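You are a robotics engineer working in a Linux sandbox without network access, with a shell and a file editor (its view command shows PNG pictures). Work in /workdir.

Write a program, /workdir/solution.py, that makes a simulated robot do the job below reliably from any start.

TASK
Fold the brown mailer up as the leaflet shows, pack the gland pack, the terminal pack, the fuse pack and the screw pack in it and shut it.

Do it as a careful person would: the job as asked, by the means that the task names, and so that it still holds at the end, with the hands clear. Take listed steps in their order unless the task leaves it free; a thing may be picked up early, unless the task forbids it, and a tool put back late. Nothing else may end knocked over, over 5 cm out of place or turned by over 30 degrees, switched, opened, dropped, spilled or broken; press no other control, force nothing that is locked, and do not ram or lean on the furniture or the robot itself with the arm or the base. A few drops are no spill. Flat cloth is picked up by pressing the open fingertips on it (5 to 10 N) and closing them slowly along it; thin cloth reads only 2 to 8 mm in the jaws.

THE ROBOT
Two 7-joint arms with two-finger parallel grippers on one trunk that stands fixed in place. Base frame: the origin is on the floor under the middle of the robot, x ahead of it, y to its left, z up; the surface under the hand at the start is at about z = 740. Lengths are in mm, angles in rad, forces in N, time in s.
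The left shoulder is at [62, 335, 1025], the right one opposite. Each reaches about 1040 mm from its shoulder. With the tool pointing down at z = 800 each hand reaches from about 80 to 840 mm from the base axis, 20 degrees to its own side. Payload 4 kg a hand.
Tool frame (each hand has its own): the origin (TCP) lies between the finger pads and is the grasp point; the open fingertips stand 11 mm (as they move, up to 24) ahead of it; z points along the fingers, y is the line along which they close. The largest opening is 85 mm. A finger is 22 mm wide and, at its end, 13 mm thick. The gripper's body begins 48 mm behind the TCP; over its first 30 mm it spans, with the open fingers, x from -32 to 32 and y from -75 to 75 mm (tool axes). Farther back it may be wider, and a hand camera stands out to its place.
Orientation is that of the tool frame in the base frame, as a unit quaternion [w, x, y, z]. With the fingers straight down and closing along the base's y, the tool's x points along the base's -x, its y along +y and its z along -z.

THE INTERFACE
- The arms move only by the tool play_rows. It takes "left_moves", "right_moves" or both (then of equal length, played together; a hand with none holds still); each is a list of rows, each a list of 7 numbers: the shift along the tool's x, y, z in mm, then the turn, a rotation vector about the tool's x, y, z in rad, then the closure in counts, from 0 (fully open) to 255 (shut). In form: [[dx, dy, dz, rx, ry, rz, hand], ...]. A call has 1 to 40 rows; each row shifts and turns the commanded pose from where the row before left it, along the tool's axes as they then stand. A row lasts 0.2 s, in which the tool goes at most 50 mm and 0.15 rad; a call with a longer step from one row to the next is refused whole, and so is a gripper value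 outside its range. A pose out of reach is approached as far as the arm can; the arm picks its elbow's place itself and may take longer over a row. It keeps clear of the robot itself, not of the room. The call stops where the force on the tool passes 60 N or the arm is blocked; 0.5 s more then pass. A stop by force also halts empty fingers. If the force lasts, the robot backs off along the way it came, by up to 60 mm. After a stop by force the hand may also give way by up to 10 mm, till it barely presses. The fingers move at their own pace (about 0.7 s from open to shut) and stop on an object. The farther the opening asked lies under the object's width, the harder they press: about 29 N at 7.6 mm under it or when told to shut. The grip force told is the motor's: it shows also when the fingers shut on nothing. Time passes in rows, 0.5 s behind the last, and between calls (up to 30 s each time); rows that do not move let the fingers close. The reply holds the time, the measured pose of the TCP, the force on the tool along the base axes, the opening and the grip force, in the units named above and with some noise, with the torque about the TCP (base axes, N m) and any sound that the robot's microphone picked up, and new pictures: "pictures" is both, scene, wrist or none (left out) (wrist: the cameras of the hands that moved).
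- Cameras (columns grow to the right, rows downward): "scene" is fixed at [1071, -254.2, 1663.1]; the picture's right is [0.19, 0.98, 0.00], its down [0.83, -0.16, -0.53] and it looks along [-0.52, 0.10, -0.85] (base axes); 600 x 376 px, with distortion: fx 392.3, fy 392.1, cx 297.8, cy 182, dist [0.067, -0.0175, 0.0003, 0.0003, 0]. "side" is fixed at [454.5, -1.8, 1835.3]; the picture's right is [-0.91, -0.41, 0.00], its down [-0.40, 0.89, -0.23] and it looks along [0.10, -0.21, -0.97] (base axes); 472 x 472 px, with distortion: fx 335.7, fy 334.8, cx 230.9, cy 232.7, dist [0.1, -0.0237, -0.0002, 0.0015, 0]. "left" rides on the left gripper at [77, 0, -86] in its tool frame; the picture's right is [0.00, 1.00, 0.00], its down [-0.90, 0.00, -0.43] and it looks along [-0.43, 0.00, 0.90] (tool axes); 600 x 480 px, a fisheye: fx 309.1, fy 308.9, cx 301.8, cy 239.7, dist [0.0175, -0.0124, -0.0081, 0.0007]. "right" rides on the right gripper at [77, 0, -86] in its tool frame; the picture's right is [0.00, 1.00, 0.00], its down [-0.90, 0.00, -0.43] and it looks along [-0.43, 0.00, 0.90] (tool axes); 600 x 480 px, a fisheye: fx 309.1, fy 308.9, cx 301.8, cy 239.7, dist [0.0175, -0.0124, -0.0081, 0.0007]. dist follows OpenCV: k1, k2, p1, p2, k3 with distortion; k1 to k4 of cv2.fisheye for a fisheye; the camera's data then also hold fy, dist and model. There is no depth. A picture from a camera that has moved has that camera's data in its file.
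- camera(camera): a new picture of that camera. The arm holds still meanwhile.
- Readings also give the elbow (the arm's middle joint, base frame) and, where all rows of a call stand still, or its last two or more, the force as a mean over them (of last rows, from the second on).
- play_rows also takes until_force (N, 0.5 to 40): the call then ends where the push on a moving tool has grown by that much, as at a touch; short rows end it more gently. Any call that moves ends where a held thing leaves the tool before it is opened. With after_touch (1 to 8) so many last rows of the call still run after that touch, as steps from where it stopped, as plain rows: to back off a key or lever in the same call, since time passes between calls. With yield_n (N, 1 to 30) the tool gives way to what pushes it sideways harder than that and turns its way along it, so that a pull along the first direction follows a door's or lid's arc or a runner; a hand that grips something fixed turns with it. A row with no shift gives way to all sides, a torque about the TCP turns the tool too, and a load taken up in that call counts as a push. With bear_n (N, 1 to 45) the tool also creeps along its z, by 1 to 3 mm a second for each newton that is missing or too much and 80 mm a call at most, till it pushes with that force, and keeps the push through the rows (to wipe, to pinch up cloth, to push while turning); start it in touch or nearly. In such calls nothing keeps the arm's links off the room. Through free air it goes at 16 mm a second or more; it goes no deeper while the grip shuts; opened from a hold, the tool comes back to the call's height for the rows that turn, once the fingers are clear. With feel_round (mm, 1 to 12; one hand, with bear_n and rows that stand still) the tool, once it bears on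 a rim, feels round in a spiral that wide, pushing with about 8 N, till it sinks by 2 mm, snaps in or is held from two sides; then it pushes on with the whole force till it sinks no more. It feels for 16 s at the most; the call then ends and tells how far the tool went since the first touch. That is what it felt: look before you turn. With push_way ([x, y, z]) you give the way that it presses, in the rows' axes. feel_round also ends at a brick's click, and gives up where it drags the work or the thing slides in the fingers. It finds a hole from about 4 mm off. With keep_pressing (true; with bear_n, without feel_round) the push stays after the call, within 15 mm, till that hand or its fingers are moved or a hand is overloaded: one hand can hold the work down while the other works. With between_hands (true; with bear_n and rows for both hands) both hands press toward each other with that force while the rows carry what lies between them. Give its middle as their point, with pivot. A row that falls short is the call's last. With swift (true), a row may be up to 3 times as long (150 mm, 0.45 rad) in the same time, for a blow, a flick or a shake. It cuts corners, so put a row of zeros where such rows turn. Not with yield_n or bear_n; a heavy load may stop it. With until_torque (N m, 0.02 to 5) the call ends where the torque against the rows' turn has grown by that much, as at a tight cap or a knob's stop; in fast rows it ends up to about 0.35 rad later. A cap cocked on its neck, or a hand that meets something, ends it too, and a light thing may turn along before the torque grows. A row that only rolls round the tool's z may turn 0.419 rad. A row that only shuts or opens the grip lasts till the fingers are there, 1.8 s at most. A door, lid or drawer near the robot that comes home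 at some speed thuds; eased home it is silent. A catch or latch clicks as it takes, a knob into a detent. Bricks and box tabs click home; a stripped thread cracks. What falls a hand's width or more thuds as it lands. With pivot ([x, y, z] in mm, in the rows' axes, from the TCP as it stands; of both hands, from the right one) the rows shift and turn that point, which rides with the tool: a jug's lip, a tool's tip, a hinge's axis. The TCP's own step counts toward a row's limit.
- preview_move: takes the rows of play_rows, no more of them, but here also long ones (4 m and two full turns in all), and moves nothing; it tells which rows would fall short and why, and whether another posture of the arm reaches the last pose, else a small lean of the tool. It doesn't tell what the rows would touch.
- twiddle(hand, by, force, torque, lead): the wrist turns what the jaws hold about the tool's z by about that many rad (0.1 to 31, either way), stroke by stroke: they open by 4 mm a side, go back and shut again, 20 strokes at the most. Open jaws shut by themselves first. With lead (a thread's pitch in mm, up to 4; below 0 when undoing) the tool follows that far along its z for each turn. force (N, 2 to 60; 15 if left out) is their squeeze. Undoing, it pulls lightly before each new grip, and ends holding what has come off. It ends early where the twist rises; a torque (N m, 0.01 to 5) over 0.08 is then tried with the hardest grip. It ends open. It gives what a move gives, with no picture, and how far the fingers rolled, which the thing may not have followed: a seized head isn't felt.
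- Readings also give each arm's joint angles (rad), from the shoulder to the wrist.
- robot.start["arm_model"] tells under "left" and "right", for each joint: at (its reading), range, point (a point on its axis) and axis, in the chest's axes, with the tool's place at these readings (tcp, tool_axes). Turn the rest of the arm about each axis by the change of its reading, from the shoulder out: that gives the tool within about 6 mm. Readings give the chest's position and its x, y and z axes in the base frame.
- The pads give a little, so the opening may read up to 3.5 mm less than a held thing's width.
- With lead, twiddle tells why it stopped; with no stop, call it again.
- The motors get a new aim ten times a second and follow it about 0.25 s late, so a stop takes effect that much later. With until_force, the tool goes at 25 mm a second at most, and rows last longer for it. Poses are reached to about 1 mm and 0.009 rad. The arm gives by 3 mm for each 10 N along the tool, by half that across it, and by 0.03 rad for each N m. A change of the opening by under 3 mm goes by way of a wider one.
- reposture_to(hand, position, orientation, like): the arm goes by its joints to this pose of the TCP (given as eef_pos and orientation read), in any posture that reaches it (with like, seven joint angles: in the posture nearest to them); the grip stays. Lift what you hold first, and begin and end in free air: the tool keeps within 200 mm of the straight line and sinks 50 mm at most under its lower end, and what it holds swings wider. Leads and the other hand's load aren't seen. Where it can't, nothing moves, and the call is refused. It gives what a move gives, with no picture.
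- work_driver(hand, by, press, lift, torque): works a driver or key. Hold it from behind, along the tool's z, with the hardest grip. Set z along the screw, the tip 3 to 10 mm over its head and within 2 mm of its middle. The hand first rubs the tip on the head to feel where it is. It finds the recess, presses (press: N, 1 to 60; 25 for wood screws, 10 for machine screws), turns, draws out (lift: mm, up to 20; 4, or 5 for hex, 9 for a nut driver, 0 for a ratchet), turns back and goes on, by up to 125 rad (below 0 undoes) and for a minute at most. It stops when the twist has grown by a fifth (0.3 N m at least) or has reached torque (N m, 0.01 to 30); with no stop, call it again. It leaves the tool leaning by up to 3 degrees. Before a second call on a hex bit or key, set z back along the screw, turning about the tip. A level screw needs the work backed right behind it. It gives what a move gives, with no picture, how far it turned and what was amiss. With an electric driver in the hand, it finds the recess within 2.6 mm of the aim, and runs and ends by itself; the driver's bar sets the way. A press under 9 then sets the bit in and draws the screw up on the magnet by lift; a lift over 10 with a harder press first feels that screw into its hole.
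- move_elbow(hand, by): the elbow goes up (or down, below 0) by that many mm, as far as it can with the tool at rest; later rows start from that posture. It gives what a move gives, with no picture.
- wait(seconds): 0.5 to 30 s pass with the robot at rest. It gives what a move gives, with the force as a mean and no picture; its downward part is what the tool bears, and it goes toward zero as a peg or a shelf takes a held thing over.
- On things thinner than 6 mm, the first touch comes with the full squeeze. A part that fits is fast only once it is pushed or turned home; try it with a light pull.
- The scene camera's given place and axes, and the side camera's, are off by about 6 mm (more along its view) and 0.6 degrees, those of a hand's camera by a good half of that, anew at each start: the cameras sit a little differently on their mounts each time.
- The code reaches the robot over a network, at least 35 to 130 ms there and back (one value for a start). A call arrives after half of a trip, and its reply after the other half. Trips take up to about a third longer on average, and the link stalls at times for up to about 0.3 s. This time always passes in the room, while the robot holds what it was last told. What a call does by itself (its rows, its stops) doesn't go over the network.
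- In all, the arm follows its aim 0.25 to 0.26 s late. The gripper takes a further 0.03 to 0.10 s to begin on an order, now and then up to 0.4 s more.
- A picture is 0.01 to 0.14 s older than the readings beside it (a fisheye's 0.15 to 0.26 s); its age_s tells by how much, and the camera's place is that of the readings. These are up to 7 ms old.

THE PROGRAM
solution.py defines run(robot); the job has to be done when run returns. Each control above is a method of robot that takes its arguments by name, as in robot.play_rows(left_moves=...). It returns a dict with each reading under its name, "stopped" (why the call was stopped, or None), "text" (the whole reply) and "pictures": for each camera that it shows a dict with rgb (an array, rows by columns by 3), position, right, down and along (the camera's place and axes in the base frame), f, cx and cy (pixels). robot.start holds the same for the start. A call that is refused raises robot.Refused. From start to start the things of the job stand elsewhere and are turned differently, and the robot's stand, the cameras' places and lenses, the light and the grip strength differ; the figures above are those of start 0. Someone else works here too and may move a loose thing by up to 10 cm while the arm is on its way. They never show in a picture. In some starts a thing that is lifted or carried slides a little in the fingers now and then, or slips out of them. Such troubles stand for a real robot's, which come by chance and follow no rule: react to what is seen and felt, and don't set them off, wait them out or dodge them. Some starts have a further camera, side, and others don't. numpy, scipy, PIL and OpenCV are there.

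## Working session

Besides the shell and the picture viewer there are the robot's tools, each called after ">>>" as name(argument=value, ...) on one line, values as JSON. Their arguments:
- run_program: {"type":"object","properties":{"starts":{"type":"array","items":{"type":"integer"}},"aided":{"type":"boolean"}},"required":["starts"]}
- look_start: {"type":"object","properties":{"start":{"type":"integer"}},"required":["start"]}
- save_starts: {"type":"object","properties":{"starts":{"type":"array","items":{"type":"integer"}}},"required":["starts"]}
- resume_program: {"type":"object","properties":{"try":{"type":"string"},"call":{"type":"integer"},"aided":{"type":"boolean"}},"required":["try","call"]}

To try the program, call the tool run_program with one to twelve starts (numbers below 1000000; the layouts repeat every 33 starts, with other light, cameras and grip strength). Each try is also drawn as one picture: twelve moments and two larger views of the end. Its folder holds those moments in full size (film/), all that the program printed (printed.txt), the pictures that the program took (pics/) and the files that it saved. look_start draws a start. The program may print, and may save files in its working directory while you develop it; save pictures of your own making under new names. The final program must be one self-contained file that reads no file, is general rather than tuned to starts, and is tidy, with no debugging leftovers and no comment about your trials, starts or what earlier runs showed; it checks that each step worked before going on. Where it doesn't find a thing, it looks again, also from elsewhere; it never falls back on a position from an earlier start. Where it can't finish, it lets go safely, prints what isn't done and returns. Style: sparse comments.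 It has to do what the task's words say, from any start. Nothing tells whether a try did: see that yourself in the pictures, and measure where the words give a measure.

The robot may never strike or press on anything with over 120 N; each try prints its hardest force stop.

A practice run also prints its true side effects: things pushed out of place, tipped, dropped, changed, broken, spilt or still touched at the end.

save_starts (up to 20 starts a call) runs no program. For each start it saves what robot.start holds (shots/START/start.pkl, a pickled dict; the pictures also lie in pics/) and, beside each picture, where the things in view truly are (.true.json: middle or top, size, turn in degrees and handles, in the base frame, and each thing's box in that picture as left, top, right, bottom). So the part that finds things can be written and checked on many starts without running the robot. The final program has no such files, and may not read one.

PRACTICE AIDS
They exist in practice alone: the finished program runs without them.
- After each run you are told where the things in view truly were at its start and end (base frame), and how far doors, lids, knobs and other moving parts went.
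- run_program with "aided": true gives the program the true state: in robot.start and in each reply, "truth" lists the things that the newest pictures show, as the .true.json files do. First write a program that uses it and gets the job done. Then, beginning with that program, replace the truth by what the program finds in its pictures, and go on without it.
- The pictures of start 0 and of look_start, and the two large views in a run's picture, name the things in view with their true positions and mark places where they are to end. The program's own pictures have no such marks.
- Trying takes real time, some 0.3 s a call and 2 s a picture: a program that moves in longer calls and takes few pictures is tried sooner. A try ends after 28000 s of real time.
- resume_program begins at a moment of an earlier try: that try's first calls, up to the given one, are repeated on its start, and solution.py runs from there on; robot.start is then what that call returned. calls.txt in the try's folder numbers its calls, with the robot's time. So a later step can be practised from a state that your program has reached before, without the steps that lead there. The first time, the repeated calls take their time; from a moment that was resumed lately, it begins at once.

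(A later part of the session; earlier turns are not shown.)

```bash
cd /workdir; cat src/b_see.py
```

```text
def mailer_panels():
    """name: (parent, a point of the hinge, the way from the hinge into the panel, outline), as cut from the flat sheet."""
    def mirrored(half):
        return half + [(-u, v) for u, v in half[::-1]]

    panels = {"base": (None, (0, 0), (0, 1), mirrored([(103.2, -64), (103.2, 64)])),
              "front": ("base", (0, -64), (0, -1), mirrored([(3, -116.5), (9, -120.5), (11, -127), (100, -127), (100, -64)])),
              "back": ("base", (0, 64), (0, 1), mirrored([(100, 64), (100, 126.8)])),
              "lid": ("back", (0, 126.8), (0, 1), mirrored([(94, 126.8), (94, 251.5)])),
              "tuck": ("lid", (0, 251.5), (0, 1), mirrored([(88, 251.5), (88, 288), (85.5, 298), (78.5, 305.5), (69, 308.5)]))}
    ear = [(100, 66.5), (159, 66.5), (159.4, 109), (133, 123), (100, 125)]
    for s in SIDES:
        for name, parent, hinge, outline in (
                ("front ear", "front", 100, [(u, -v) for u, v in ear]),
                ("back ear", "back", 100, ear),
                ("wing", "lid", 92, [(92, 130), (108, 134.5), (118.5, 141.5), (128.5, 153), (139.3, 169.3), (146.5, 185), (146.5, 226.8), (92, 245)]),
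                ("outer", "base", 103.2, [(103.2, -65), (166.3, -65), (166.3, 65), (103.2, 65)]),
                ("top", ("outer", s), 166.3, [(166.3, -62), (173.2, -62), (173.2, 62), (166.3, 62)]),
                ("inner", ("top", s), 173.2, [(173.2, -61), (233.7, -58.5), (233.7, -45), (237, -43), (237, -25), (233.7, -23),
                                              (233.7, 23), (237, 25), (237, 43), (233.7, 45), (233.7, 58.5), (173.2, 61)])):
            panels[name, s] = parent, (s * hinge, 0), (s, 0), [(s * u, v) for u, v in outline]
    return panels


def along(outline, spacing):
    """Points along an outline, and its direction at each."""
    points, ways = [], []
    for a, b in zip(np.array(outline, float), np.roll(outline, -1, 0)):
        count = int(np.ceil(np.linalg.norm(b - a) / spacing))
        points += [a + (b - a) * (i + 0.5) / count for i in range(count)]
        ways += [(b - a) / np.linalg.norm(b - a)] * count
    return np.c_[points, np.full(len(points), 1.5)], np.c_[ways, np.zeros(len(ways))]


def within(outline, spacing=9):
    """Points over a panel, clear of its rim."""
    shape = np.float32(outline)
    us, vs = (np.arange(low + 5, high, spacing) for low, high in zip(shape.min(0), shape.max(0)))
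    return np.array([(u, v, 1.5) for u in us for v in vs if cv2.pointPolygonTest(shape, (float(u), float(v)), True) > 4.5]).reshape(-1, 3)


PANELS = mailer_panels()
HINGES = list(PANELS)[1:]
RIMS = {name: along(panel[3], 6) for name, panel in PANELS.items()}
FACES = {name: within(panel[3]) for name, panel in PANELS.items()}


def frames(place, folds):
    """For each panel, the turn and shift from the flat sheet to the base frame; place is (x, y, yaw)."""
    found = {"base": (rz(place[2]), np.array([place[0], place[1], TABLE]))}
    for name in HINGES:
        parent, point, (du, dv), _ = PANELS[name]
        (R, p), turn, point = found[parent], rot([dv, -du, 0], folds.get(name, 0)), np.array([*point, 1.5])
        found[name] = R @ turn, p + R @ (point - turn @ point)
    return found


def spread(place, folds, points, names=PANELS):
    return np.vstack([points[name] @ R.T + p for name, (R, p) in frames(place, folds).items() if name in names])


class View:
    """A picture, with its colours told relative to the table's."""

    def __init__(self, camera, shot, eyes):
        self.camera, self.shot, self.eyes = camera, shot, eyes
        self.axes = np.array([shot["right"], shot["down"], shot["along"]])
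        rgb = cv2.GaussianBlur(shot["rgb"].astype(np.float32), (0, 0), 0.7) + 4
        if camera not in eyes.table:
            seen = self.sample(rgb, plane(np.arange(420, 760, 8), np.arange(-550, 550, 8), 0)).reshape(-1, 3)
            seen = seen[seen.mean(1) > 55]
            warm = seen[:, 0] / seen[:, 2]
            eyes.table[camera] = np.median(seen[(warm > np.percentile(warm, 8)) & (warm < np.percentile(warm, 40))], 0)
        red, green, blue = cv2.split(np.log(rgb / eyes.table[camera]))
        self.tan = np.exp(red) - np.exp(blue)
        self.warm, self.green, self.light = red - blue, green - (red + blue) / 2, (red + green + blue) / 3
        self.card = (self.warm > 0.38) & (self.warm < 0.85) & (abs(self.green - 0.02) < 0.1) & (self.light > -1.3) & (self.light < 0.35)
        self.bare = (abs(self.warm) < 0.09) & (abs(self.green) < 0.05) & (self.light > -0.55) & (self.light < 0.35)
        self.behind = (self.warm < 0.3) & (self.light > -0.7)

    def project(self, points, mount=None):
        mount = self.eyes.mounts[self.camera] if mount is None else mount
        shot, k = self.shot, self.shot["dist"]
        x, y, z = np.moveaxis(((points - shot["position"]) @ self.axes.T - mount[:3]) @ rot(mount[3:], 1), -1, 0)
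        if shot["model"] == "fisheye":
            r = np.hypot(x, y) + 1e-9
            angle = np.minimum(np.arctan2(r, z), 1.3)
            scale = angle * np.polyval([*k[::-1], 1], angle ** 2) / r
            a, b = x * scale, y * scale
        else:
            x, y = x / np.maximum(z, 1), y / np.maximum(z, 1)
            r2 = np.minimum(x * x + y * y, 2)
            scale = np.polyval([k[4], k[1], k[0], 1], r2)
            a, b = x * scale + 2 * k[2] * x * y + k[3] * (r2 + 2 * x * x), y * scale + k[2] * (r2 + 2 * y * y) + 2 * k[3] * x * y
        return np.stack([shot["f"] * a + shot["cx"], shot["fy"] * b + shot["cy"]], -1)

    def sample(self, image, points):
        return pixels(image, self.project(points))

    def edges(self, place, folds, reach):
        """Where the card ends in the picture, for the points of the model's silhouette.
        Gives each point's panel and place on the sheet, the picture's normal there and the edge's offset along it."""
        drawn, found = np.zeros(self.card.shape, np.uint8), []
        seen = {name: self.project(RIMS[name][0] @ R.T + p) for name, (R, p) in frames(place, folds).items()}
        for at in seen.values():
            cv2.fillPoly(drawn, [np.int32(at * 16)], 1, shift=4)
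        steps = np.arange(-reach - 3, reach + 4)
        for name, (R, p) in frames(place, folds).items():
            (points, ways), at = RIMS[name], seen[name]
            way = self.project((points + ways) @ R.T + p) - at
            size = np.linalg.norm(way, axis=1, keepdims=True)
            normal = way[:, ::-1] * (1, -1) / (size + 1e-9)
            one, other = (pixels(drawn, (at + k * normal)[:, None])[:, 0] for k in (2.5, -2.5))
            normal *= np.sign(other - one)[:, None]
            thick = np.sign(((self.project((points + (0, 0, 1)) @ R.T + p) - at) * normal).sum(1))
            points = points + np.outer(thick, (0, 0, 1.5))
            at = self.project(points @ R.T + p)
            line = at[:, None] + steps[:, None] * normal[:, None]
            tan, card, behind, model = (pixels(image, line) for image in (self.tan, self.card, self.behind, drawn))
            drop = (tan[:, 2:-4] - tan[:, 4:-2]) * (card[:, :-6] > 0.5) * (behind[:, 6:] > 0.5) / (1 + (steps[3:-3] / reach) ** 2)
            best, rows = drop.argmax(1), np.arange(len(at))
            across = np.stack([tan[rows, best + k] for k in range(7)], 1)
            level = np.clip((across[:, 1:-1] - across[:, -1:]) / np.maximum(across[:, :1] - across[:, -1:], 1e-3), 0, 1)
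            offset = steps[best + 3] + level.sum(1) - 2.5
            good = (abs(other - one) > 0.9) & (drop[rows, best] > 0.04) & (size[:, 0] > 0.15) & (model[:, reach + 6:].max(1) < 0.5)
            found.append((name, points[good], normal[good], ((at * normal).sum(1) + offset)[good]))
        return found


def pixels(image, at):
    at = np.float32(np.clip(at, -9, 9999))
    return cv2.remap(np.float32(image), at[..., 0], at[..., 1], cv2.INTER_LINEAR)


def plane(xs, ys, height):
    return np.stack([*np.meshgrid(xs, ys, indexing="ij"), np.full((len(xs), len(ys)), TABLE + height)], -1)


class Eyes:
    """Finds things in the pictures, and learns how each camera really sits on its mount."""

    def __init__(self, robot):
        self.robot, self.table = robot, {}
        self.mounts = {camera: np.zeros(6) for camera in ("scene", "side", *HANDS)}
        self.first = [View(camera, shot, self) for camera, shot in robot.start["pictures"].items()]
        self.fixed = [view.camera for view in self.first if view.camera not in HANDS]

    def look(self, *cameras):
        return [View(camera, self.robot.camera(camera=camera)["pictures"][camera], self) for camera in cameras]

    def find_blank(self, views):
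        """The place of the flat sheet, roughly, from a search over the whole table."""
        cell, half = 6, 55
        xs, ys = np.arange(-100, 1250, cell), np.arange(-900, 900, cell)
        votes = np.clip(sum(view.sample(np.float32(view.card) - view.bare, plane(xs, ys, 3)) for view in views), -2, 2)
        best = -np.inf, None
        for yaw in range(0, 360, 4):
            shape = np.zeros((2 * half + 1,) * 2, np.float32)
            for *_, outline in PANELS.values():
                cv2.fillPoly(shape, [np.int32((outline @ rz(yaw)[:2, :2].T / cell + half)[:, ::-1] * 16)], 1, shift=4)
            fit = cv2.matchTemplate(votes, 2 * shape - cv2.dilate(shape, np.ones((7, 7))), cv2.TM_CCORR)
            i, j = np.unravel_index(fit.argmax(), fit.shape)
            best = max(best, (fit[i, j], (xs[i + half], ys[j + half], yaw)), key=lambda pair: pair[0])
        return np.array(best[1], float)

    def fit(self, views, place, folds, doubt, calibrate=False, reaches=(16, 10, 6, 4, 3)):
        """Fits the mailer to its edges in the views. doubt: for some hinges, how far off their folds may be.
        Gives the place, the folds and how uncertain the place is left, in mm at the mailer's ends."""
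        cameras = sorted({view.camera for view in views}) if calibrate else []
        start = np.r_[place, [folds.get(name, 0) for name in doubt], np.zeros(6 * len(cameras))]
        loose = np.r_[30, 30, 10, list(doubt.values()), [k * (1 if camera in HANDS else 2) for camera in cameras for k in (3, 3, 3, 0.3, 0.3, 0.3)]]

        def unpack(x):
            return x[:3], {**folds, **dict(zip(doubt, x[3:]))}, {**self.mounts, **dict(zip(cameras, x[3 + len(doubt):].reshape(-1, 6)))}

        def misses(x):
            place, folds, mounts = unpack(x)
            at = frames(place, folds)
            return np.concatenate([(view.project(np.vstack([points @ at[name][0].T + at[name][1] for name, points, *_ in edges]), mounts[view.camera])
                                    * np.vstack([edge[2] for edge in edges])).sum(1) - np.concatenate([edge[3] for edge in edges])
                                   for view, edges in zip(views, found)])

        x = start
        for reach in reaches:
            found = [view.edges(*unpack(x)[:2], reach if view.camera in HANDS else max(3, reach // 2)) for view in views]
            miss = misses(x)
            slope = np.array([(misses(x + step) - miss) / 0.01 for step in 0.01 * np.eye(len(x))]).T
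            step = np.zeros(len(x))
            for _ in range(6):
                weight = 0.25 / (1 + ((miss + slope @ step) / (reach / 4)) ** 2) ** 2
                normal = slope.T @ (weight[:, None] * slope) + np.diag(loose ** -2.0)
                step = -np.linalg.solve(normal, slope.T @ (weight * miss) + (x - start) / loose ** 2)
            x = x + step
            self.mounts = unpack(x)[2]
        self.debug = found, misses(x), np.sqrt(np.diag(np.linalg.inv(normal)))
        return *unpack(x)[:2], np.sqrt(np.diag(np.linalg.inv(normal))[:3] @ (1, 1, 3))
```

```bash
cd /workdir; cat src/c_fold.py
```

```text
HAND = {1: "left", -1: "right"}
FRONT, BACK, OUT, IN = -90, 90, 0, 180
TIP, OPEN_TIP = 24.0, 11.0
SWING = 40


def counts(width):
    return round(255 * (1 - width / 85))


def tip(width):
    return TIP - (TIP - OPEN_TIP) * (width / 85) ** 2.3


class Folder:
    """Works on the mailer in its own frame: u along its length, v toward the lid, z up from the table.
    Side +1 is the left hand's; places and azimuths are written for it and mirrored for side -1."""

    def __init__(self, arms):
        self.arms = arms
        self.centre, self.yaw = np.array([510.0, 0, TABLE]), 90.0

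    def pose(self, side, point, az=FRONT, lean=0, toward=OUT, of=(0, 0, TIP), push=None):
        """The pose that has the tool's point `of` at `point` while it pushes with a force."""
        Q, mirror = rz(self.yaw), np.array([side, 1.0, 1])
        if side < 0:
            az, toward = 180 - az, 180 - toward
        R = Q @ tool(az, lean, toward)
        p = self.centre + Q @ (mirror * point) - R @ (np.array([1.0, side, 1]) * of)
        if push is not None:
            p = p + self.arms.give(HAND[side], Q @ (mirror * push), R)
        return p, R

    def felt(self, side):
        return np.array([side, 1.0, 1]) * (rz(self.yaw).T @ self.arms.force(HAND[side]))

    def where(self, side, of=(0, 0, TIP)):
        p, R = self.arms.pose(HAND[side])
        return np.array([side, 1.0, 1]) * (rz(self.yaw).T @ (p + R @ (np.array([1.0, side, 1]) * of) - self.centre))

    def go(self, side, *path, **options):
        self.arms.move({HAND[side]: list(path)}, **options)

    def press(self, side, u, v, force, **how):
        self.go(side, self.pose(side, (u, v, 8), **how))
        self.go(side, self.pose(side, (u, v, 3), push=(0, 0, -force), **how), step=8, hold=2)

    def unpress(self, side, u, v, height, **how):
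        self.go(side, self.pose(side, (u, v, 5), **how), self.pose(side, (u, v, height), **how))

    def feel(self, side, point, way, force, **how):
        """Pushes on an edge expected at a point, and tells how much farther along the way it lies."""
        point, way, beyond = np.array(point, float), np.array(way, float), 0.0
        while beyond < 9:
            self.go(side, self.pose(side, point + beyond * way, push=force * way, **how), step=4, hold=1)
            if -self.felt(side) @ way > 0.55 * force:
                return (self.where(side, how["of"]) - point) @ way
            beyond += 0.35 * force
        raise Trouble("an edge of the mailer isn't where it was seen")

    def front_wall(self, top):
        s, toe, u = 1, (-11, 0, TIP), 28
        hold = dict(lean=28, of=(0, 6.3, TIP))

        def edge(a, u, drop, force=0, lean=0):
            c, n = cs(a)
            return self.pose(s, (u, -64 - 63.2 * c - 1.5 * n, 1.5 + 63.2 * n - 1.5 * c - drop), lean=lean, of=toe,
                             push=(0, force * c, force * (0.25 * c - n) * (a > 0)))

        def face(a, u, lean):
            c, n = cs(a)
            return self.pose(s, (u, -64 - 48 * c - 1.5 * n, 1.5 + 48 * n - 1.5 * c), lean=lean, of=toe)

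        self.arms.move({HAND[-s]: [self.pose(-s, (25, 32, 40), **hold) + (SHUT,)],
                        HAND[s]: [self.pose(s, (u, -135, 40), of=toe) + (SHUT,)]})
        self.press(-s, 25, 32, 35, **hold)
        self.go(s, self.pose(s, (u, -132, 6), of=toe), self.pose(s, (u, -131, -1), of=toe), step=20)
        self.go(s, edge(0, u, 1.5, 14), step=4); self.show("push")
        self.go(s, *[edge(a, u, 1.5, 14) for a in (3, 6, 9, 13, 17, 21, 25, 29)]); self.show("lift1")
        self.go(s, edge(27, u, 1.5, 2), self.pose(s, (u, -133, 24), of=toe), self.pose(s, (u, -131, 0), of=toe), step=20); self.show("rel")
        self.go(s, edge(0, u, 1.5, 12), step=4)
        self.go(s, *[edge(a, u, d, f) for a, d, f in ((9, 7, 12), (15, 7, 12), (21, 7, 12), (28, 7, 12), (35, 7, 12), (42, 7, 11), (48, 10, 7), (55, 12, 4))]); self.show("lift2")
        self.go(s, edge(62, 40, 12, 3), edge(70, 55, 12, 3), edge(80, 70, 12, 3), face(90, 75, 0), *[face(a, 75, min(12, (a - 90) / 3)) for a in range(100, top + 1, 10)], hold=2); self.show("top")
        self.arms.wait(5)
        self.go(s, *[face(a, 75, 12) for a in range(top - 15, 60, -15)], self.pose(s, (75, -110, 90), lean=12, of=toe)); self.show("away")
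        self.unpress(-s, 25, 32, 110, **hold)

    def hold_flap(self, side):
        how = dict(az=OUT, lean=20, of=(11, 0, OPEN_TIP))
        self.go(side, self.pose(side, (215, 0, 100), **how) + (OPEN,))
        self.press(side, 215, 0, 32, **how)

    def free_flap(self, side):
        self.unpress(side, 215, 0, 100, az=OUT, lean=20, of=(11, 0, OPEN_TIP))

    def back_wall(self, top):
        s, toe, u = 1, (11, 0, TIP), -40

        def edge(a, force):
            c, n = cs(a)
            return self.pose(s, (u, 64 + 243 * c + 1.5 * n, 243 * n - 18), of=toe, push=(0, -force * c, -force * n))

        def face(a, r=215):
            c, n = cs(a)
            return self.pose(s, (u, 64 + r * c + 1.5 * n, 1.5 + r * n - 1.5 * c), of=toe)

        self.hold_flap(-s)
        self.go(s, self.pose(s, (60, 0, 110), of=toe), self.pose(s, (u, 314, 60), of=toe))
        self.go(s, self.pose(s, (u, 314, -18), of=toe), step=25)
        self.go(s, edge(0, 6), step=4); self.show("push")
        self.go(s, *[edge(a, 6) for a in range(3, 16, 3)]); self.show("15")
        self.go(s, *[edge(a, 6 if a < 35 else 3) for a in range(20, 46, 5)])
        self.go(s, *[edge(a, 0) for a in range(50, 81, 6)], face(90))
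        self.go(s, *[face(a) for a in range(96, 133, 6)], face(134, 170), face(131, 110), face(127, 60), face(127, 48), *[face(a, 48) for a in range(135, top + 1, 5)], hold=2); self.show("top")
        self.arms.wait(15); self.show("dwell")
        self.go(s, face(140, 48), face(125, 48), face(124, 110), face(124, 215), *[face(a) for a in range(116, 89, -8)], edge(80, 0), edge(70, 0), self.pose(s, (210, 170, 215))); self.show("away")

    def at_ear(self, s, end, a, z=None, out=0):
        """The fingertip low on an ear's outer face, with the hand leaned away from it."""
        c, n = cs(a)
        az, tilt = FRONT, 26 * np.array([n, end * c])
        z = z or np.interp(a, (10, 40), (15, 24 if end < 0 else 16))
        if end > 0:
            az = np.interp(a, (0, 80), (OUT, FRONT))
            tilt = tilt * 0.65 + [np.interp(a, (-30, 20, 120), (48, 33, 0)), np.interp(a, (20, 70, 150), (0, -12, 0))]
        else:
            tilt[1] = min(tilt[1], 6)
        off = 1.5 + 10 * np.abs(cs(az + end * a)).sum()
        point = 100 + (45 + out) * c + off * n, end * (64.5 - (45 + out) * n + off * c), z
        return self.pose(s, point, az=az, lean=np.hypot(*tilt), toward=np.degrees(np.arctan2(tilt[1], tilt[0])))

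    def ears(self, s, top):
        def fold(end, first):
            self.go(s, *[self.at_ear(s, end, a) for a in range(first, top + 1, 10)])
            self.arms.wait(6); self.show("ear")
            self.go(s, self.at_ear(s, end, 145), self.at_ear(s, end, 130), self.at_ear(s, end, 125, out=35), self.at_ear(s, end, 125, 85, out=35))

        self.go(s, self.pose(s, (215, 130, 130), az=OUT, lean=35) + (SHUT,), self.pose(s, (170, 120, 40), az=OUT, lean=35))
        fold(1, -30); self.show("back ear")
        self.go(s, self.pose(s, (150, -40, 90), lean=15), self.at_ear(s, -1, -40, 80))
        fold(-1, -40); self.show("ears")

    def behind_wing(self, s, u, v, z=135):
        return self.pose(s, (u, v, z), az=OUT, lean=45) + (SHUT,)

    def prop_back(self, s):
        """Pushes the back wall upright by the lid's wing."""
        self.go(s, self.behind_wing(s, 190, 0, 120), self.behind_wing(s, 190, 128), self.behind_wing(s, 136, 128))
        self.go(s, self.behind_wing(s, 136, 66), step=12, hold=3); self.show("nudge")

    def free_back(self, s):
        self.go(s, self.behind_wing(s, 136, 100), self.behind_wing(s, 200, 100), step=20); self.show("nudged")

    def on_front(self, s, z=32, force=0):
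        """Astride the front wall, which then leans out by three degrees."""
        return self.pose(s, (42, -62.5 - 1.5 - 0.052 * z, z), az=OUT, lean=20.2, toward=-8.5, push=(0, 0, -force))

    def hold_front(self, s):
        self.go(s, self.on_front(s, 95) + (counts(45),))
        self.go(s, self.on_front(s), step=25)
        self.go(s, self.on_front(s) + (SHUT,), hold=4)
        self.go(s, self.on_front(s, force=12), step=3); self.show("pinch")

    def free_front(self, s):
        self.go(s, self.on_front(s))
        self.go(s, self.on_front(s) + (counts(35),), hold=2)
        self.go(s, self.on_front(s, 95))

    def astride(self, s, u, z, width, lean=0, v=0, force=0):
        """The inner fingertip at u, the outer one beyond the side wall."""
        return self.pose(s, (u, v, z), lean=lean, toward=FRONT, of=(0, width / 2, tip(width)), push=(0, 0, -force)) + (counts(width),)

    def tipped(self, s, deg):
        """The hand on the front wall, with the mailer tipped about the foot of this hand's side wall."""
        (p, R), Q = self.on_front(s), rz(self.yaw)
        turn, pivot = rot(s * Q[:, 1], deg), self.centre + s * 103.2 * Q[:, 0]
        return pivot + turn @ (p - pivot), turn @ R

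    def side_wall(self, s):
        gap = 54

        def under(a, back=0):
            """The fingers' side touches the flap's edge, 20 mm from their tip."""
            c, n = cs(a)
            az, width = np.interp(a, (54, 86), (OUT, FRONT)), np.interp(a, (78, 94), (0, gap))
            off = np.abs(cs(az)) @ (11, 11) + width / 2
            lean, overlap = np.interp(a, (14, 54), (45, 0)), np.interp(a, (54, 94), (20, 26))
            p, R = self.pose(s, (104.7 + 130 * c + off * cs(lean)[0] + back, 0, 130 * n - off * cs(lean)[1]), az=az, lean=lean, of=(0, 0, tip(width) - overlap))
            return p, R, counts(width)

        def over(b):
            c, n = cs(b)
            r = np.interp(b, (10, 90), (39, 36))
            return self.astride(s, 103.2 - r * n + 7 * c, 65 + r * c + 1.5 * n, gap)

        self.go(s, self.pose(s, (290, 0, 80), az=OUT, lean=45) + (SHUT,), under(14, 22))
        self.go(-s, self.tipped(-s, 4), self.tipped(-s, 8), turn=0.04); self.show("tipped")
        self.go(s, under(14), step=20)
        self.go(-s, self.tipped(-s, 4), self.on_front(-s), self.on_front(-s, force=12), turn=0.04); self.show("under")
        self.go(s, *[under(a) for a in range(18, 55, 4)]); self.show("54")
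        self.go(s, *[under(a) for a in range(58, 95, 4)]); self.show("94")
        self.go(s, *[over(b) for b in range(15, 46, 10)]); self.show("45")
        self.go(s, *[over(b) for b in range(60, 91, 15)]); self.show("90")

    def lock_side(self, s):
        self.go(s, *[self.astride(s, *at) for at in ((60, 60, 54), (64, 50, 50), (69, 40, 44), (71, 28, 39), (71, 18, 38), (71, 9, 38))], step=8); self.show("down")
        self.go(s, *[self.astride(s, *at) for at in ((77, 9, 30), (83, 10, 23), (88, 11, 17), (92, 12, 12), (94, 13, 8))], hold=2); self.show("closed %.1f" % self.arms.opening(HAND[s]))
        self.go(s, self.astride(s, 95.7, 13, 9)[:2] + (SHUT,), hold=2); self.show("shut %.1f" % self.arms.opening(HAND[s]))
        self.go(s, self.astride(s, 95.7, 12, 9, force=14)[:2] + (SHUT,), step=3, hold=1); self.show("push %.1f" % self.arms.opening(HAND[s]))
        self.go(s, self.astride(s, 89, 8, 22), hold=3); self.show("open")
        self.go(s, self.astride(s, 89, 85, 22))
        self.go(s, self.pose(s, (99, 0, 85)) + (SHUT,), self.pose(s, (99, 0, 71)), step=8)
        self.go(s, self.pose(s, (99, 0, 66), push=(0, 0, -32)), step=4, hold=2); self.show("pressed")
        self.go(s, self.pose(s, (99, 0, 100))); self.show("off")

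    def on_wing(self, s, fold, shut, back=0, shift=(0, 0, 0), upright=0):
        """Holds a wing by its upper edge, folded by an angle, with the lid swung forward by another."""
        turn = rot([1, 0, 0], shut) @ rz(-fold)
        R = rot([1, 0, 0], -upright) @ turn @ tool(OUT)
        p = np.array([92, 66, 64.3]) + turn @ (44, 0, 78) + shift - (TIP + back) * R[:, 2]
        Q, mirror = rz(self.yaw), np.diag([s, 1.0, 1])
        return self.centre + Q @ mirror @ p, Q @ mirror @ R @ np.diag([1.0, s, 1])

    def both(self, path, **options):
        self.arms.move({HAND[s]: path(s) for s in (1, -1)}, **options)

    def wings(self):
        self.both(lambda s: [self.on_wing(s, 0, 0, 70) + (counts(45),)])
        self.both(lambda s: [self.on_wing(s, 0, 0)], step=25)
        self.both(lambda s: [self.on_wing(s, 0, 0) + (SHUT,)], hold=4); self.show("grip")
        self.centre[0] = 470
        self.both(lambda s: [self.on_wing(s, 0, 0)], step=12); self.show("drawn")
        self.both(lambda s: [self.on_wing(s, a, 0) for a in range(7, 96, 8)], hold=1); self.show("folded")
        self.both(lambda s: [self.on_wing(s, 95, a) for a in np.linspace(0, SWING, 9)[1:]] + [self.on_wing(s, 88, SWING)]); self.show("swung")

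    def free_wing(self, s):
        self.go(s, self.on_wing(s, 88, SWING) + (counts(14),), hold=3); self.show("let go")
        self.go(s, self.on_wing(s, 88, SWING, shift=(0, -40, 6), upright=11), step=15)
        self.go(s, self.on_wing(s, 88, SWING, shift=(100, -40, 25), upright=25)); self.show("aside")

    def on_lid(self, s, shut, off=0):
        c, n = cs(shut)
        return self.pose(s, (55, 66 - 105 * n + (1.5 + off) * c, 64.3 + 105 * c + (1.5 + off) * n), lean=12, of=(11, 0, TIP)) + (SHUT,)

    def on_side(self, s, z=66, force=0):
        return self.pose(s, (99.5, 0, z), az=OUT, lean=25, of=(-11, 0, OPEN_TIP), push=(0, 0, -force)) + (OPEN,)

    def lower_lid(self, s):
        self.free_wing(s)
        self.go(s, self.pose(s, (190, 30, 185), lean=12) + (SHUT,), self.on_lid(s, SWING, 40), self.on_lid(s, SWING, 8))
        self.go(s, self.on_lid(s, SWING, -2), step=5, hold=1); self.show("on lid")
        self.free_wing(-s)
        self.go(-s, self.pose(-s, (190, 0, 110), az=OUT, lean=25) + (OPEN,), self.on_side(-s, 85), self.on_side(-s, 70))
        self.go(-s, self.on_side(-s, force=36), step=5, hold=1); self.show("held")
        self.go(s, *[self.on_lid(s, a) for a in range(SWING + 6, 90, 6)], hold=1); self.show("down")
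        self.go(s, *[self.on_lid(s, a) for a in range(82, 30, -8)], self.on_lid(s, 34, 30)); self.show("up")

    def at_tuck(self, s, v, z, push=None, lean=12):
        return self.pose(s, (-20, v, z), lean=lean, toward=FRONT, of=(-11, 0, TIP), push=push)

    def tuck(self, s):
        def face(shut, fold, force=0, r=45):
            (c, n), (c2, n2) = cs(shut), cs(shut + fold)
            off = np.interp(shut + fold, (45, 102), (11, 1.5))
            return self.at_tuck(s, 66 - 124.7 * n - r * n2 + off * c2, 64.3 + 124.7 * c + r * c2 + off * n2, (0, -force * c2, -force * n2))

        def edge(v, z, force=4.5, overlap=14, lean=12):
            return self.at_tuck(s, v - 1.5 + np.tan(np.radians(lean)) * overlap, z - overlap, (0, force, 0), lean)

        self.go(s, self.at_tuck(s, 0, 225), face(40, 0))
        self.go(s, *[face(a, 0) for a in range(45, 88, 7)]); self.show("down")
        self.go(s, *[face(87, a, 4) for a in (12, 24, 34, 42, 50)], step=8); self.show("50")
        self.go(s, face(87, 50, 3, 57), edge(-97, 29, 3, 6), edge(-97, 29), step=6); self.show("edge")
        self.go(s, edge(-90, 42), edge(-82, 62), edge(-77, 88), step=7); self.show("up")
        self.go(s, edge(-55, 88, lean=17), edge(-28, 86, 3.5, lean=22), step=7); self.show("over")
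        self.arms.wait(3); self.show("dwell")
        self.go(s, edge(-55, 87, 1, lean=18), edge(-75, 88, 0), edge(-100, 95, 0, lean=5), step=9); self.show("free")

    def tuck_in(self, s):
        def at(v, z, lean=25, force=0):
            return self.pose(s, (-20, v, z), az=OUT, lean=lean, toward=FRONT, of=(0, 25, tip(50)), push=(0, force, 0)) + (counts(50),)

        self.go(s, self.at_tuck(s, -100, 150, lean=0), self.at_tuck(s, -45, 180, lean=0), at(-66, 172, 0), at(-68, 145, 17))
        self.go(s, at(-62, 122), step=14); self.show("near")
        self.go(s, at(-43, 102, force=2), step=6); self.show("face")
        self.go(s, at(-47, 88, force=2), at(-51, 74, force=2), step=5); self.show("in")
        self.go(s, at(-54, 71, 8, 2), turn=0.06, hold=1); self.show("deep")
        self.go(s, at(-66, 72, 8), at(-66, 130, 0), step=12); self.show("off")

    def press_lid(self, s):
        def at(v, z, force=0):
            return self.pose(s, (-10, v, z), az=OUT, push=(0, 0, -force)) + (SHUT,)

        self.go(s, at(-40, 130), hold=2)
        self.go(s, at(-42, 92), at(-44, 70), step=9); self.show("near")
        self.go(s, at(-44, 66, 20), step=4, hold=2); self.show("pressed")
        self.go(s, at(-44, 70), at(-44, 130)); self.show("off")
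        self.go(-s, self.on_side(-s), self.on_side(-s, 110)); self.arms.wait(10); self.show("end")
```

```bash
cd /workdir; cat src/d_pack.py src/z_dev.py e1.py; cat dev.py; cat e_main.py | head -80; cat tr.py
```

```text
PACKS = {"gland pack": ((70, 44, 22), 1, (41, 25)), "screw pack": ((50, 34, 18), -1, (45, 21)),
         "terminal pack": ((68, 40, 20), -1, (41, -24)), "fuse pack": ((56, 36, 18), 1, (44, -24))}
BITE = 11


def holding(name, x, y, az, lift=0):
    """The pose that holds a pack by its ends, with its underside that high over the table."""
    ((length, _, height), _, (_, v)), R = PACKS[name], tool(az)
    return np.array([x, y, TABLE + height - BITE + lift]) + R @ (max(v - 14, 0), 0, -tip(length)), R


def pick(arms, hand, name, x, y, yaw):
    az, length = wrap(yaw + 90, 180), PACKS[name][0][0]
    arms.go(hand, holding(name, x, y, az, 90) + (counts(min(85, length + 24)),), turn=0.149)
    arms.go(hand, holding(name, x, y, az), step=30)
    arms.go(hand, holding(name, x, y, az) + (SHUT,), hold=3)
    arms.go(hand, holding(name, x, y, az, 90), carrying=True)


def put(arms, hand, name, x, y, az, lift=0):
    arms.go(hand, holding(name, x, y, az, 90), carrying=True)
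    arms.go(hand, holding(name, x, y, az, lift + 12), carrying=True)
    arms.go(hand, holding(name, x, y, az, lift), step=6, hold=1, carrying=True)
    arms.go(hand, holding(name, x, y, az, lift) + (counts(PACKS[name][0][0] + 5),), hold=3)
    arms.go(hand, holding(name, x, y, az, 90))


def stow(folder, name):
    """Sets the held pack in the mailer, tipped so that the hand clears the side wall."""
    (length, _, height), side, (u, v) = PACKS[name]
    arms, hand, Q = folder.arms, HAND[side], rz(folder.yaw)
    tilt = np.degrees((18.5 + BITE - height) / (length + 32))
    foot = folder.centre + Q @ (side * (u - length / 2), v, 0)
    turn = rot(-side * Q[:, 1], tilt)

    def at(lift):
        p, R = holding(name, *(folder.centre + Q @ (side * u, v, 0))[:2], folder.yaw + FRONT)
        return foot + turn @ (p - foot) + (0, 0, lift), turn @ R

    p, R = at(90)
    arms.go(hand, (p + Q @ (side * 40, -25 - v, 0), R), at(70), at(14), carrying=True)
    arms.go(hand, at(3), step=6, hold=1, carrying=True); folder.show("set")
    arms.go(hand, at(3) + (counts(length + 5),), hold=3)
    arms.go(hand, at(70), (p + Q @ (side * 60, -40 - v, 0), R), (p + Q @ (side * 190, -50 - v, 10), R))


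import time
SIDES=(1,-1)
np.set_printoptions(suppress=True, precision=1, linewidth=220)
SHORT = {'front wall': 'F', 'back wall': 'B', 'lid': 'L', 'tuck flap': 'T'}
def short(n):
    n = n[13:]
    return SHORT.get(n) or n[0] + ''.join(w[0].upper() for w in n.split()[1:])
def angles(r): return {short(t['name']): t['now'] for t in r.get('truth', []) if 'now' in t and not (HIDE and short(t['name'])[1:] in HIDE)}
HIDE=()
def truth(r, name='brown mailer'):
    for t in r.get('truth', []):
        if t['name'] == name: return t
I=lambda a: '('+' '.join('%.0f'%x if abs(x)>=10 and 0 else '%.1f'%x for x in a)+')'
def show(f, tag):
    r = f.arms.last; m = truth(r)
    ex = [l[:90] for l in r['text'].split('\n') if not l.startswith(('left', 'right', 'chest', 'time_s', 'stopped', 'stops so', 'pictures'))]
    print(tag, 't%.0f' % r['time_s'], ' '.join('%s=%.0f' % kv for kv in sorted(angles(r).items()) if abs(kv[1]) > 0.9), '|',
          m and '%d,%d,%d y%d t%d' % (*m['centre'], m['yaw'], m['tilt']), *[x for s in SIDES for x in ('|', I(f.where(s)), I(f.felt(s)))], *ex)
Folder.show = show
def peek(f, tag, cam='scene'):
    r=f.arms.robot.camera(camera=cam); print(tag, cam, ' '.join('%s=%.0f' % kv for kv in sorted(angles(r).items())))
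Folder.peek = peek
def locate(f):
    m = truth(f.arms.last); f.centre = np.array([*m['centre'][:2], TABLE]); f.yaw = m['yaw']
def mark(f, name):
    a = f.arms
    print('@', name, a.last['time_s'], dict(aim={h: (a.aim[h][0].round(3).tolist(), Rotation.from_matrix(a.aim[h][1]).as_rotvec().round(6).tolist()) for h in HANDS}, grip=a.grip, centre=f.centre.tolist(), yaw=f.yaw), file=open('marks.txt', 'a'))
def run(robot):
    arms = Arms(robot); f = Folder(arms); arms.model = arms.model or MODEL
    names = [n for n, _ in STAGES]; first = 0
    if RESUME:
        first = names.index(RESUME['stage']); arms.grip = RESUME['grip']; f.centre = np.array(RESUME['centre']); f.yaw = RESUME['yaw']
        if 'aim' in RESUME: arms.aim = {h: (np.array(p), Rotation.from_rotvec(r).as_matrix()) for h, (p, r) in RESUME['aim'].items()}
    try:
        for n, fn in STAGES[first:]:
            mark(f, n); print('--', n)
            if n == STOP: break
            fn(f)
        else: mark(f, 'end')
    except Trouble as e:
        print('TROUBLE', e); f.show('at'); print(arms.last['left_joint angles'], arms.last['right_joint angles'])
def survey(f):
    arms=f.arms; eyes=f.eyes=Eyes(arms.robot)
    place=eyes.find_blank(eyes.first)
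    spot={HAND[s]: np.array([np.clip(place[0]-30,430,530), np.clip(place[1],-100,100)+s*160,1010]) for s in SIDES}
    R={h: arms.pose(h)[1] for h in HANDS}
    arms.move({h:[(spot[h],R[h])] for h in HANDS},hold=1)
    views=eyes.look(*HANDS)
    way={HAND[s]: -s*np.sign(arms.last[HAND[s]+'_joint angles'][6]) for s in SIDES}
    arms.move({h:[(spot[h],R[h]@rz(way[h]*90)),(spot[h],tool(0))] for h in HANDS},turn=0.41)
    arms.raise_elbows()
    views+=eyes.look(*HANDS)
    p,_,u=eyes.fit(views+eyes.first,eyes.find_blank(views+eyes.first),{},{},True)
    m=truth(arms.robot.start); print(p.round(1),m['centre'],m['yaw'],'u%.1f'%u,'%.2f'%np.median(abs(eyes.debug[1])),[eyes.mounts[h] for h in HANDS],[arms.last[h+'_joint angles'][6] for h in HANDS],arms.last['time_s'])
STAGES=[('survey',survey)]
import glob,pickle,numpy as np,types
exec(''.join(open(f).read() for f in sorted(glob.glob('/workdir/src/[a-x]*.py'))))
from tr import things
from PIL import Image
np.set_printoptions(suppress=True,precision=2,linewidth=200)
def start(i):
    return types.SimpleNamespace(start=pickle.load(open(f'/workdir/shots/{i}/start.pkl','rb')))
def overlay(view,place,folds,found=None,k=2):
    im=cv2.resize(view.shot['rgb'],None,fx=k,fy=k,interpolation=cv2.INTER_CUBIC)
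    for n,(R,p) in frames(place,folds).items():
        for a in view.project(RIMS[n][0]@R.T+p): cv2.circle(im,tuple(np.int32((a+.5)*k-.5)),1,(0,0,255),-1)
    if found:
        F=frames(place,folds)
        for n,pts,nor,off in found:
            at=view.project(pts@F[n][0].T+F[n][1]); e=at+nor*(off-(at*nor).sum(1))[:,None]
            for a in e: cv2.circle(im,tuple(np.int32((a+.5)*k-.5)),1,(255,0,0),-1)
    return im
def carry(f):
    a=f.arms; locate(f); f.centre+=[3,-3,0]; f.yaw-=1
    def both(gu,gv,z,F=0):
        return {HAND[s]: f.pose(s,(158.3+11+gu,-s*(65+8+gv),z),az=OUT,push=(-F*.91,s*F*.41,0))+(SHUT,) for s in (1,-1)}
    def run_(ws,**k): a.move({h:[w[h] for w in ws] for h in HANDS},**k)
    run_([both(12,12,60)]); a.raise_elbows(); run_([both(12,12,8)]); run_([both(12,12,-2)],step=5); f.show('down')
    run_([both(12,0,-2)],step=8)
    f.yaw+=3
    run_([both(12,0,-2)],step=8); f.show('turn')
    run_([both(0,0,-2,4)],step=4,hold=3); f.show('squeeze')
    for x,y,yaw in ((f.centre[0],55,f.yaw),(510,55,90),(510,0,90)):
        c0,y0=f.centre.copy(),f.yaw; ws=[]
        for t in np.linspace(0,1,6)[1:]:
            f.centre=c0+t*(np.array([x,y,TABLE])-c0); f.yaw=y0+t*(yaw-y0); ws.append(both(0,0,-2,4))
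        run_(ws,step=25,hold=3); f.show('carry')
    run_([both(0,0,-1),both(4,4,-1),both(6,6,50)],step=20); f.show('off')
def ears2(f):
    f.free_flap(-1); locate(f); f.hold_flap(1); f.go(-1,f.pose(-1,(215,100,130),az=OUT,lean=30)); f.ears(-1,160)
STAGES=[('drag',carry),('front',lambda f:(locate(f),f.front_wall(160))),('back',lambda f:(locate(f),f.back_wall(160))),('ears1',lambda f:(locate(f),f.ears(1,160))),('ears2',ears2),
 ('lift1',lambda f:(locate(f),f.lift_side(-1))),('roll1',lambda f:f.roll_side(-1))]
import json,pickle,glob,numpy as np
def things(i):
    T={}
    for f in sorted(glob.glob(f'shots/{i}/pics/*.true.json')):
        for t in json.load(open(f))['things']: T.setdefault(t['name'],t)
    return T
if __name__=='__main__':
    names=set()
    for i in range(33):
        T=things(i); names|=set(T)
        m=T['brown mailer']
        s=pickle.load(open(f'shots/{i}/start.pkl','rb'))
        b=np.array(T['brown mailer back wall']['centre'])-m['centre'] if 'brown mailer back wall' in T else [0,0]
        print(i,m['centre'],m['size'],m['yaw'],'lid dir %.0f'%np.degrees(np.arctan2(b[1],b[0])),[ (n[0],T[n]['centre'][:2],T[n]['size'],T[n]['yaw']) if n in T else None for n in ['gland pack','terminal pack','fuse pack','screw pack']][:4], list(s['pictures']), s['chest position'])
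    print(names)
```

```bash
cd /workdir; ls runs | tail -12; ls runs/060_start2* runs/060_start2/pics
```

```text
054_start13
055_start13
056_start13
057_start13
058_start13
059_start13
060_start11
060_start2
060_start28
060_start32
060_start6
060_start9
runs/060_start2:
calls.txt
film
film.png
marks.txt
pics
printed.txt
solution.py

runs/060_start2/pics:
000_left.json
000_left.png
000_right.json
000_right.png
000_scene.json
000_scene.png
000_side.json
000_side.png
002_left.json
002_left.png
003_right.json
003_right.png
009_left.json
009_left.png
010_right.json
010_right.png

runs/060_start28:
calls.txt
film
film.png
marks.txt
pics
printed.txt
solution.py
```

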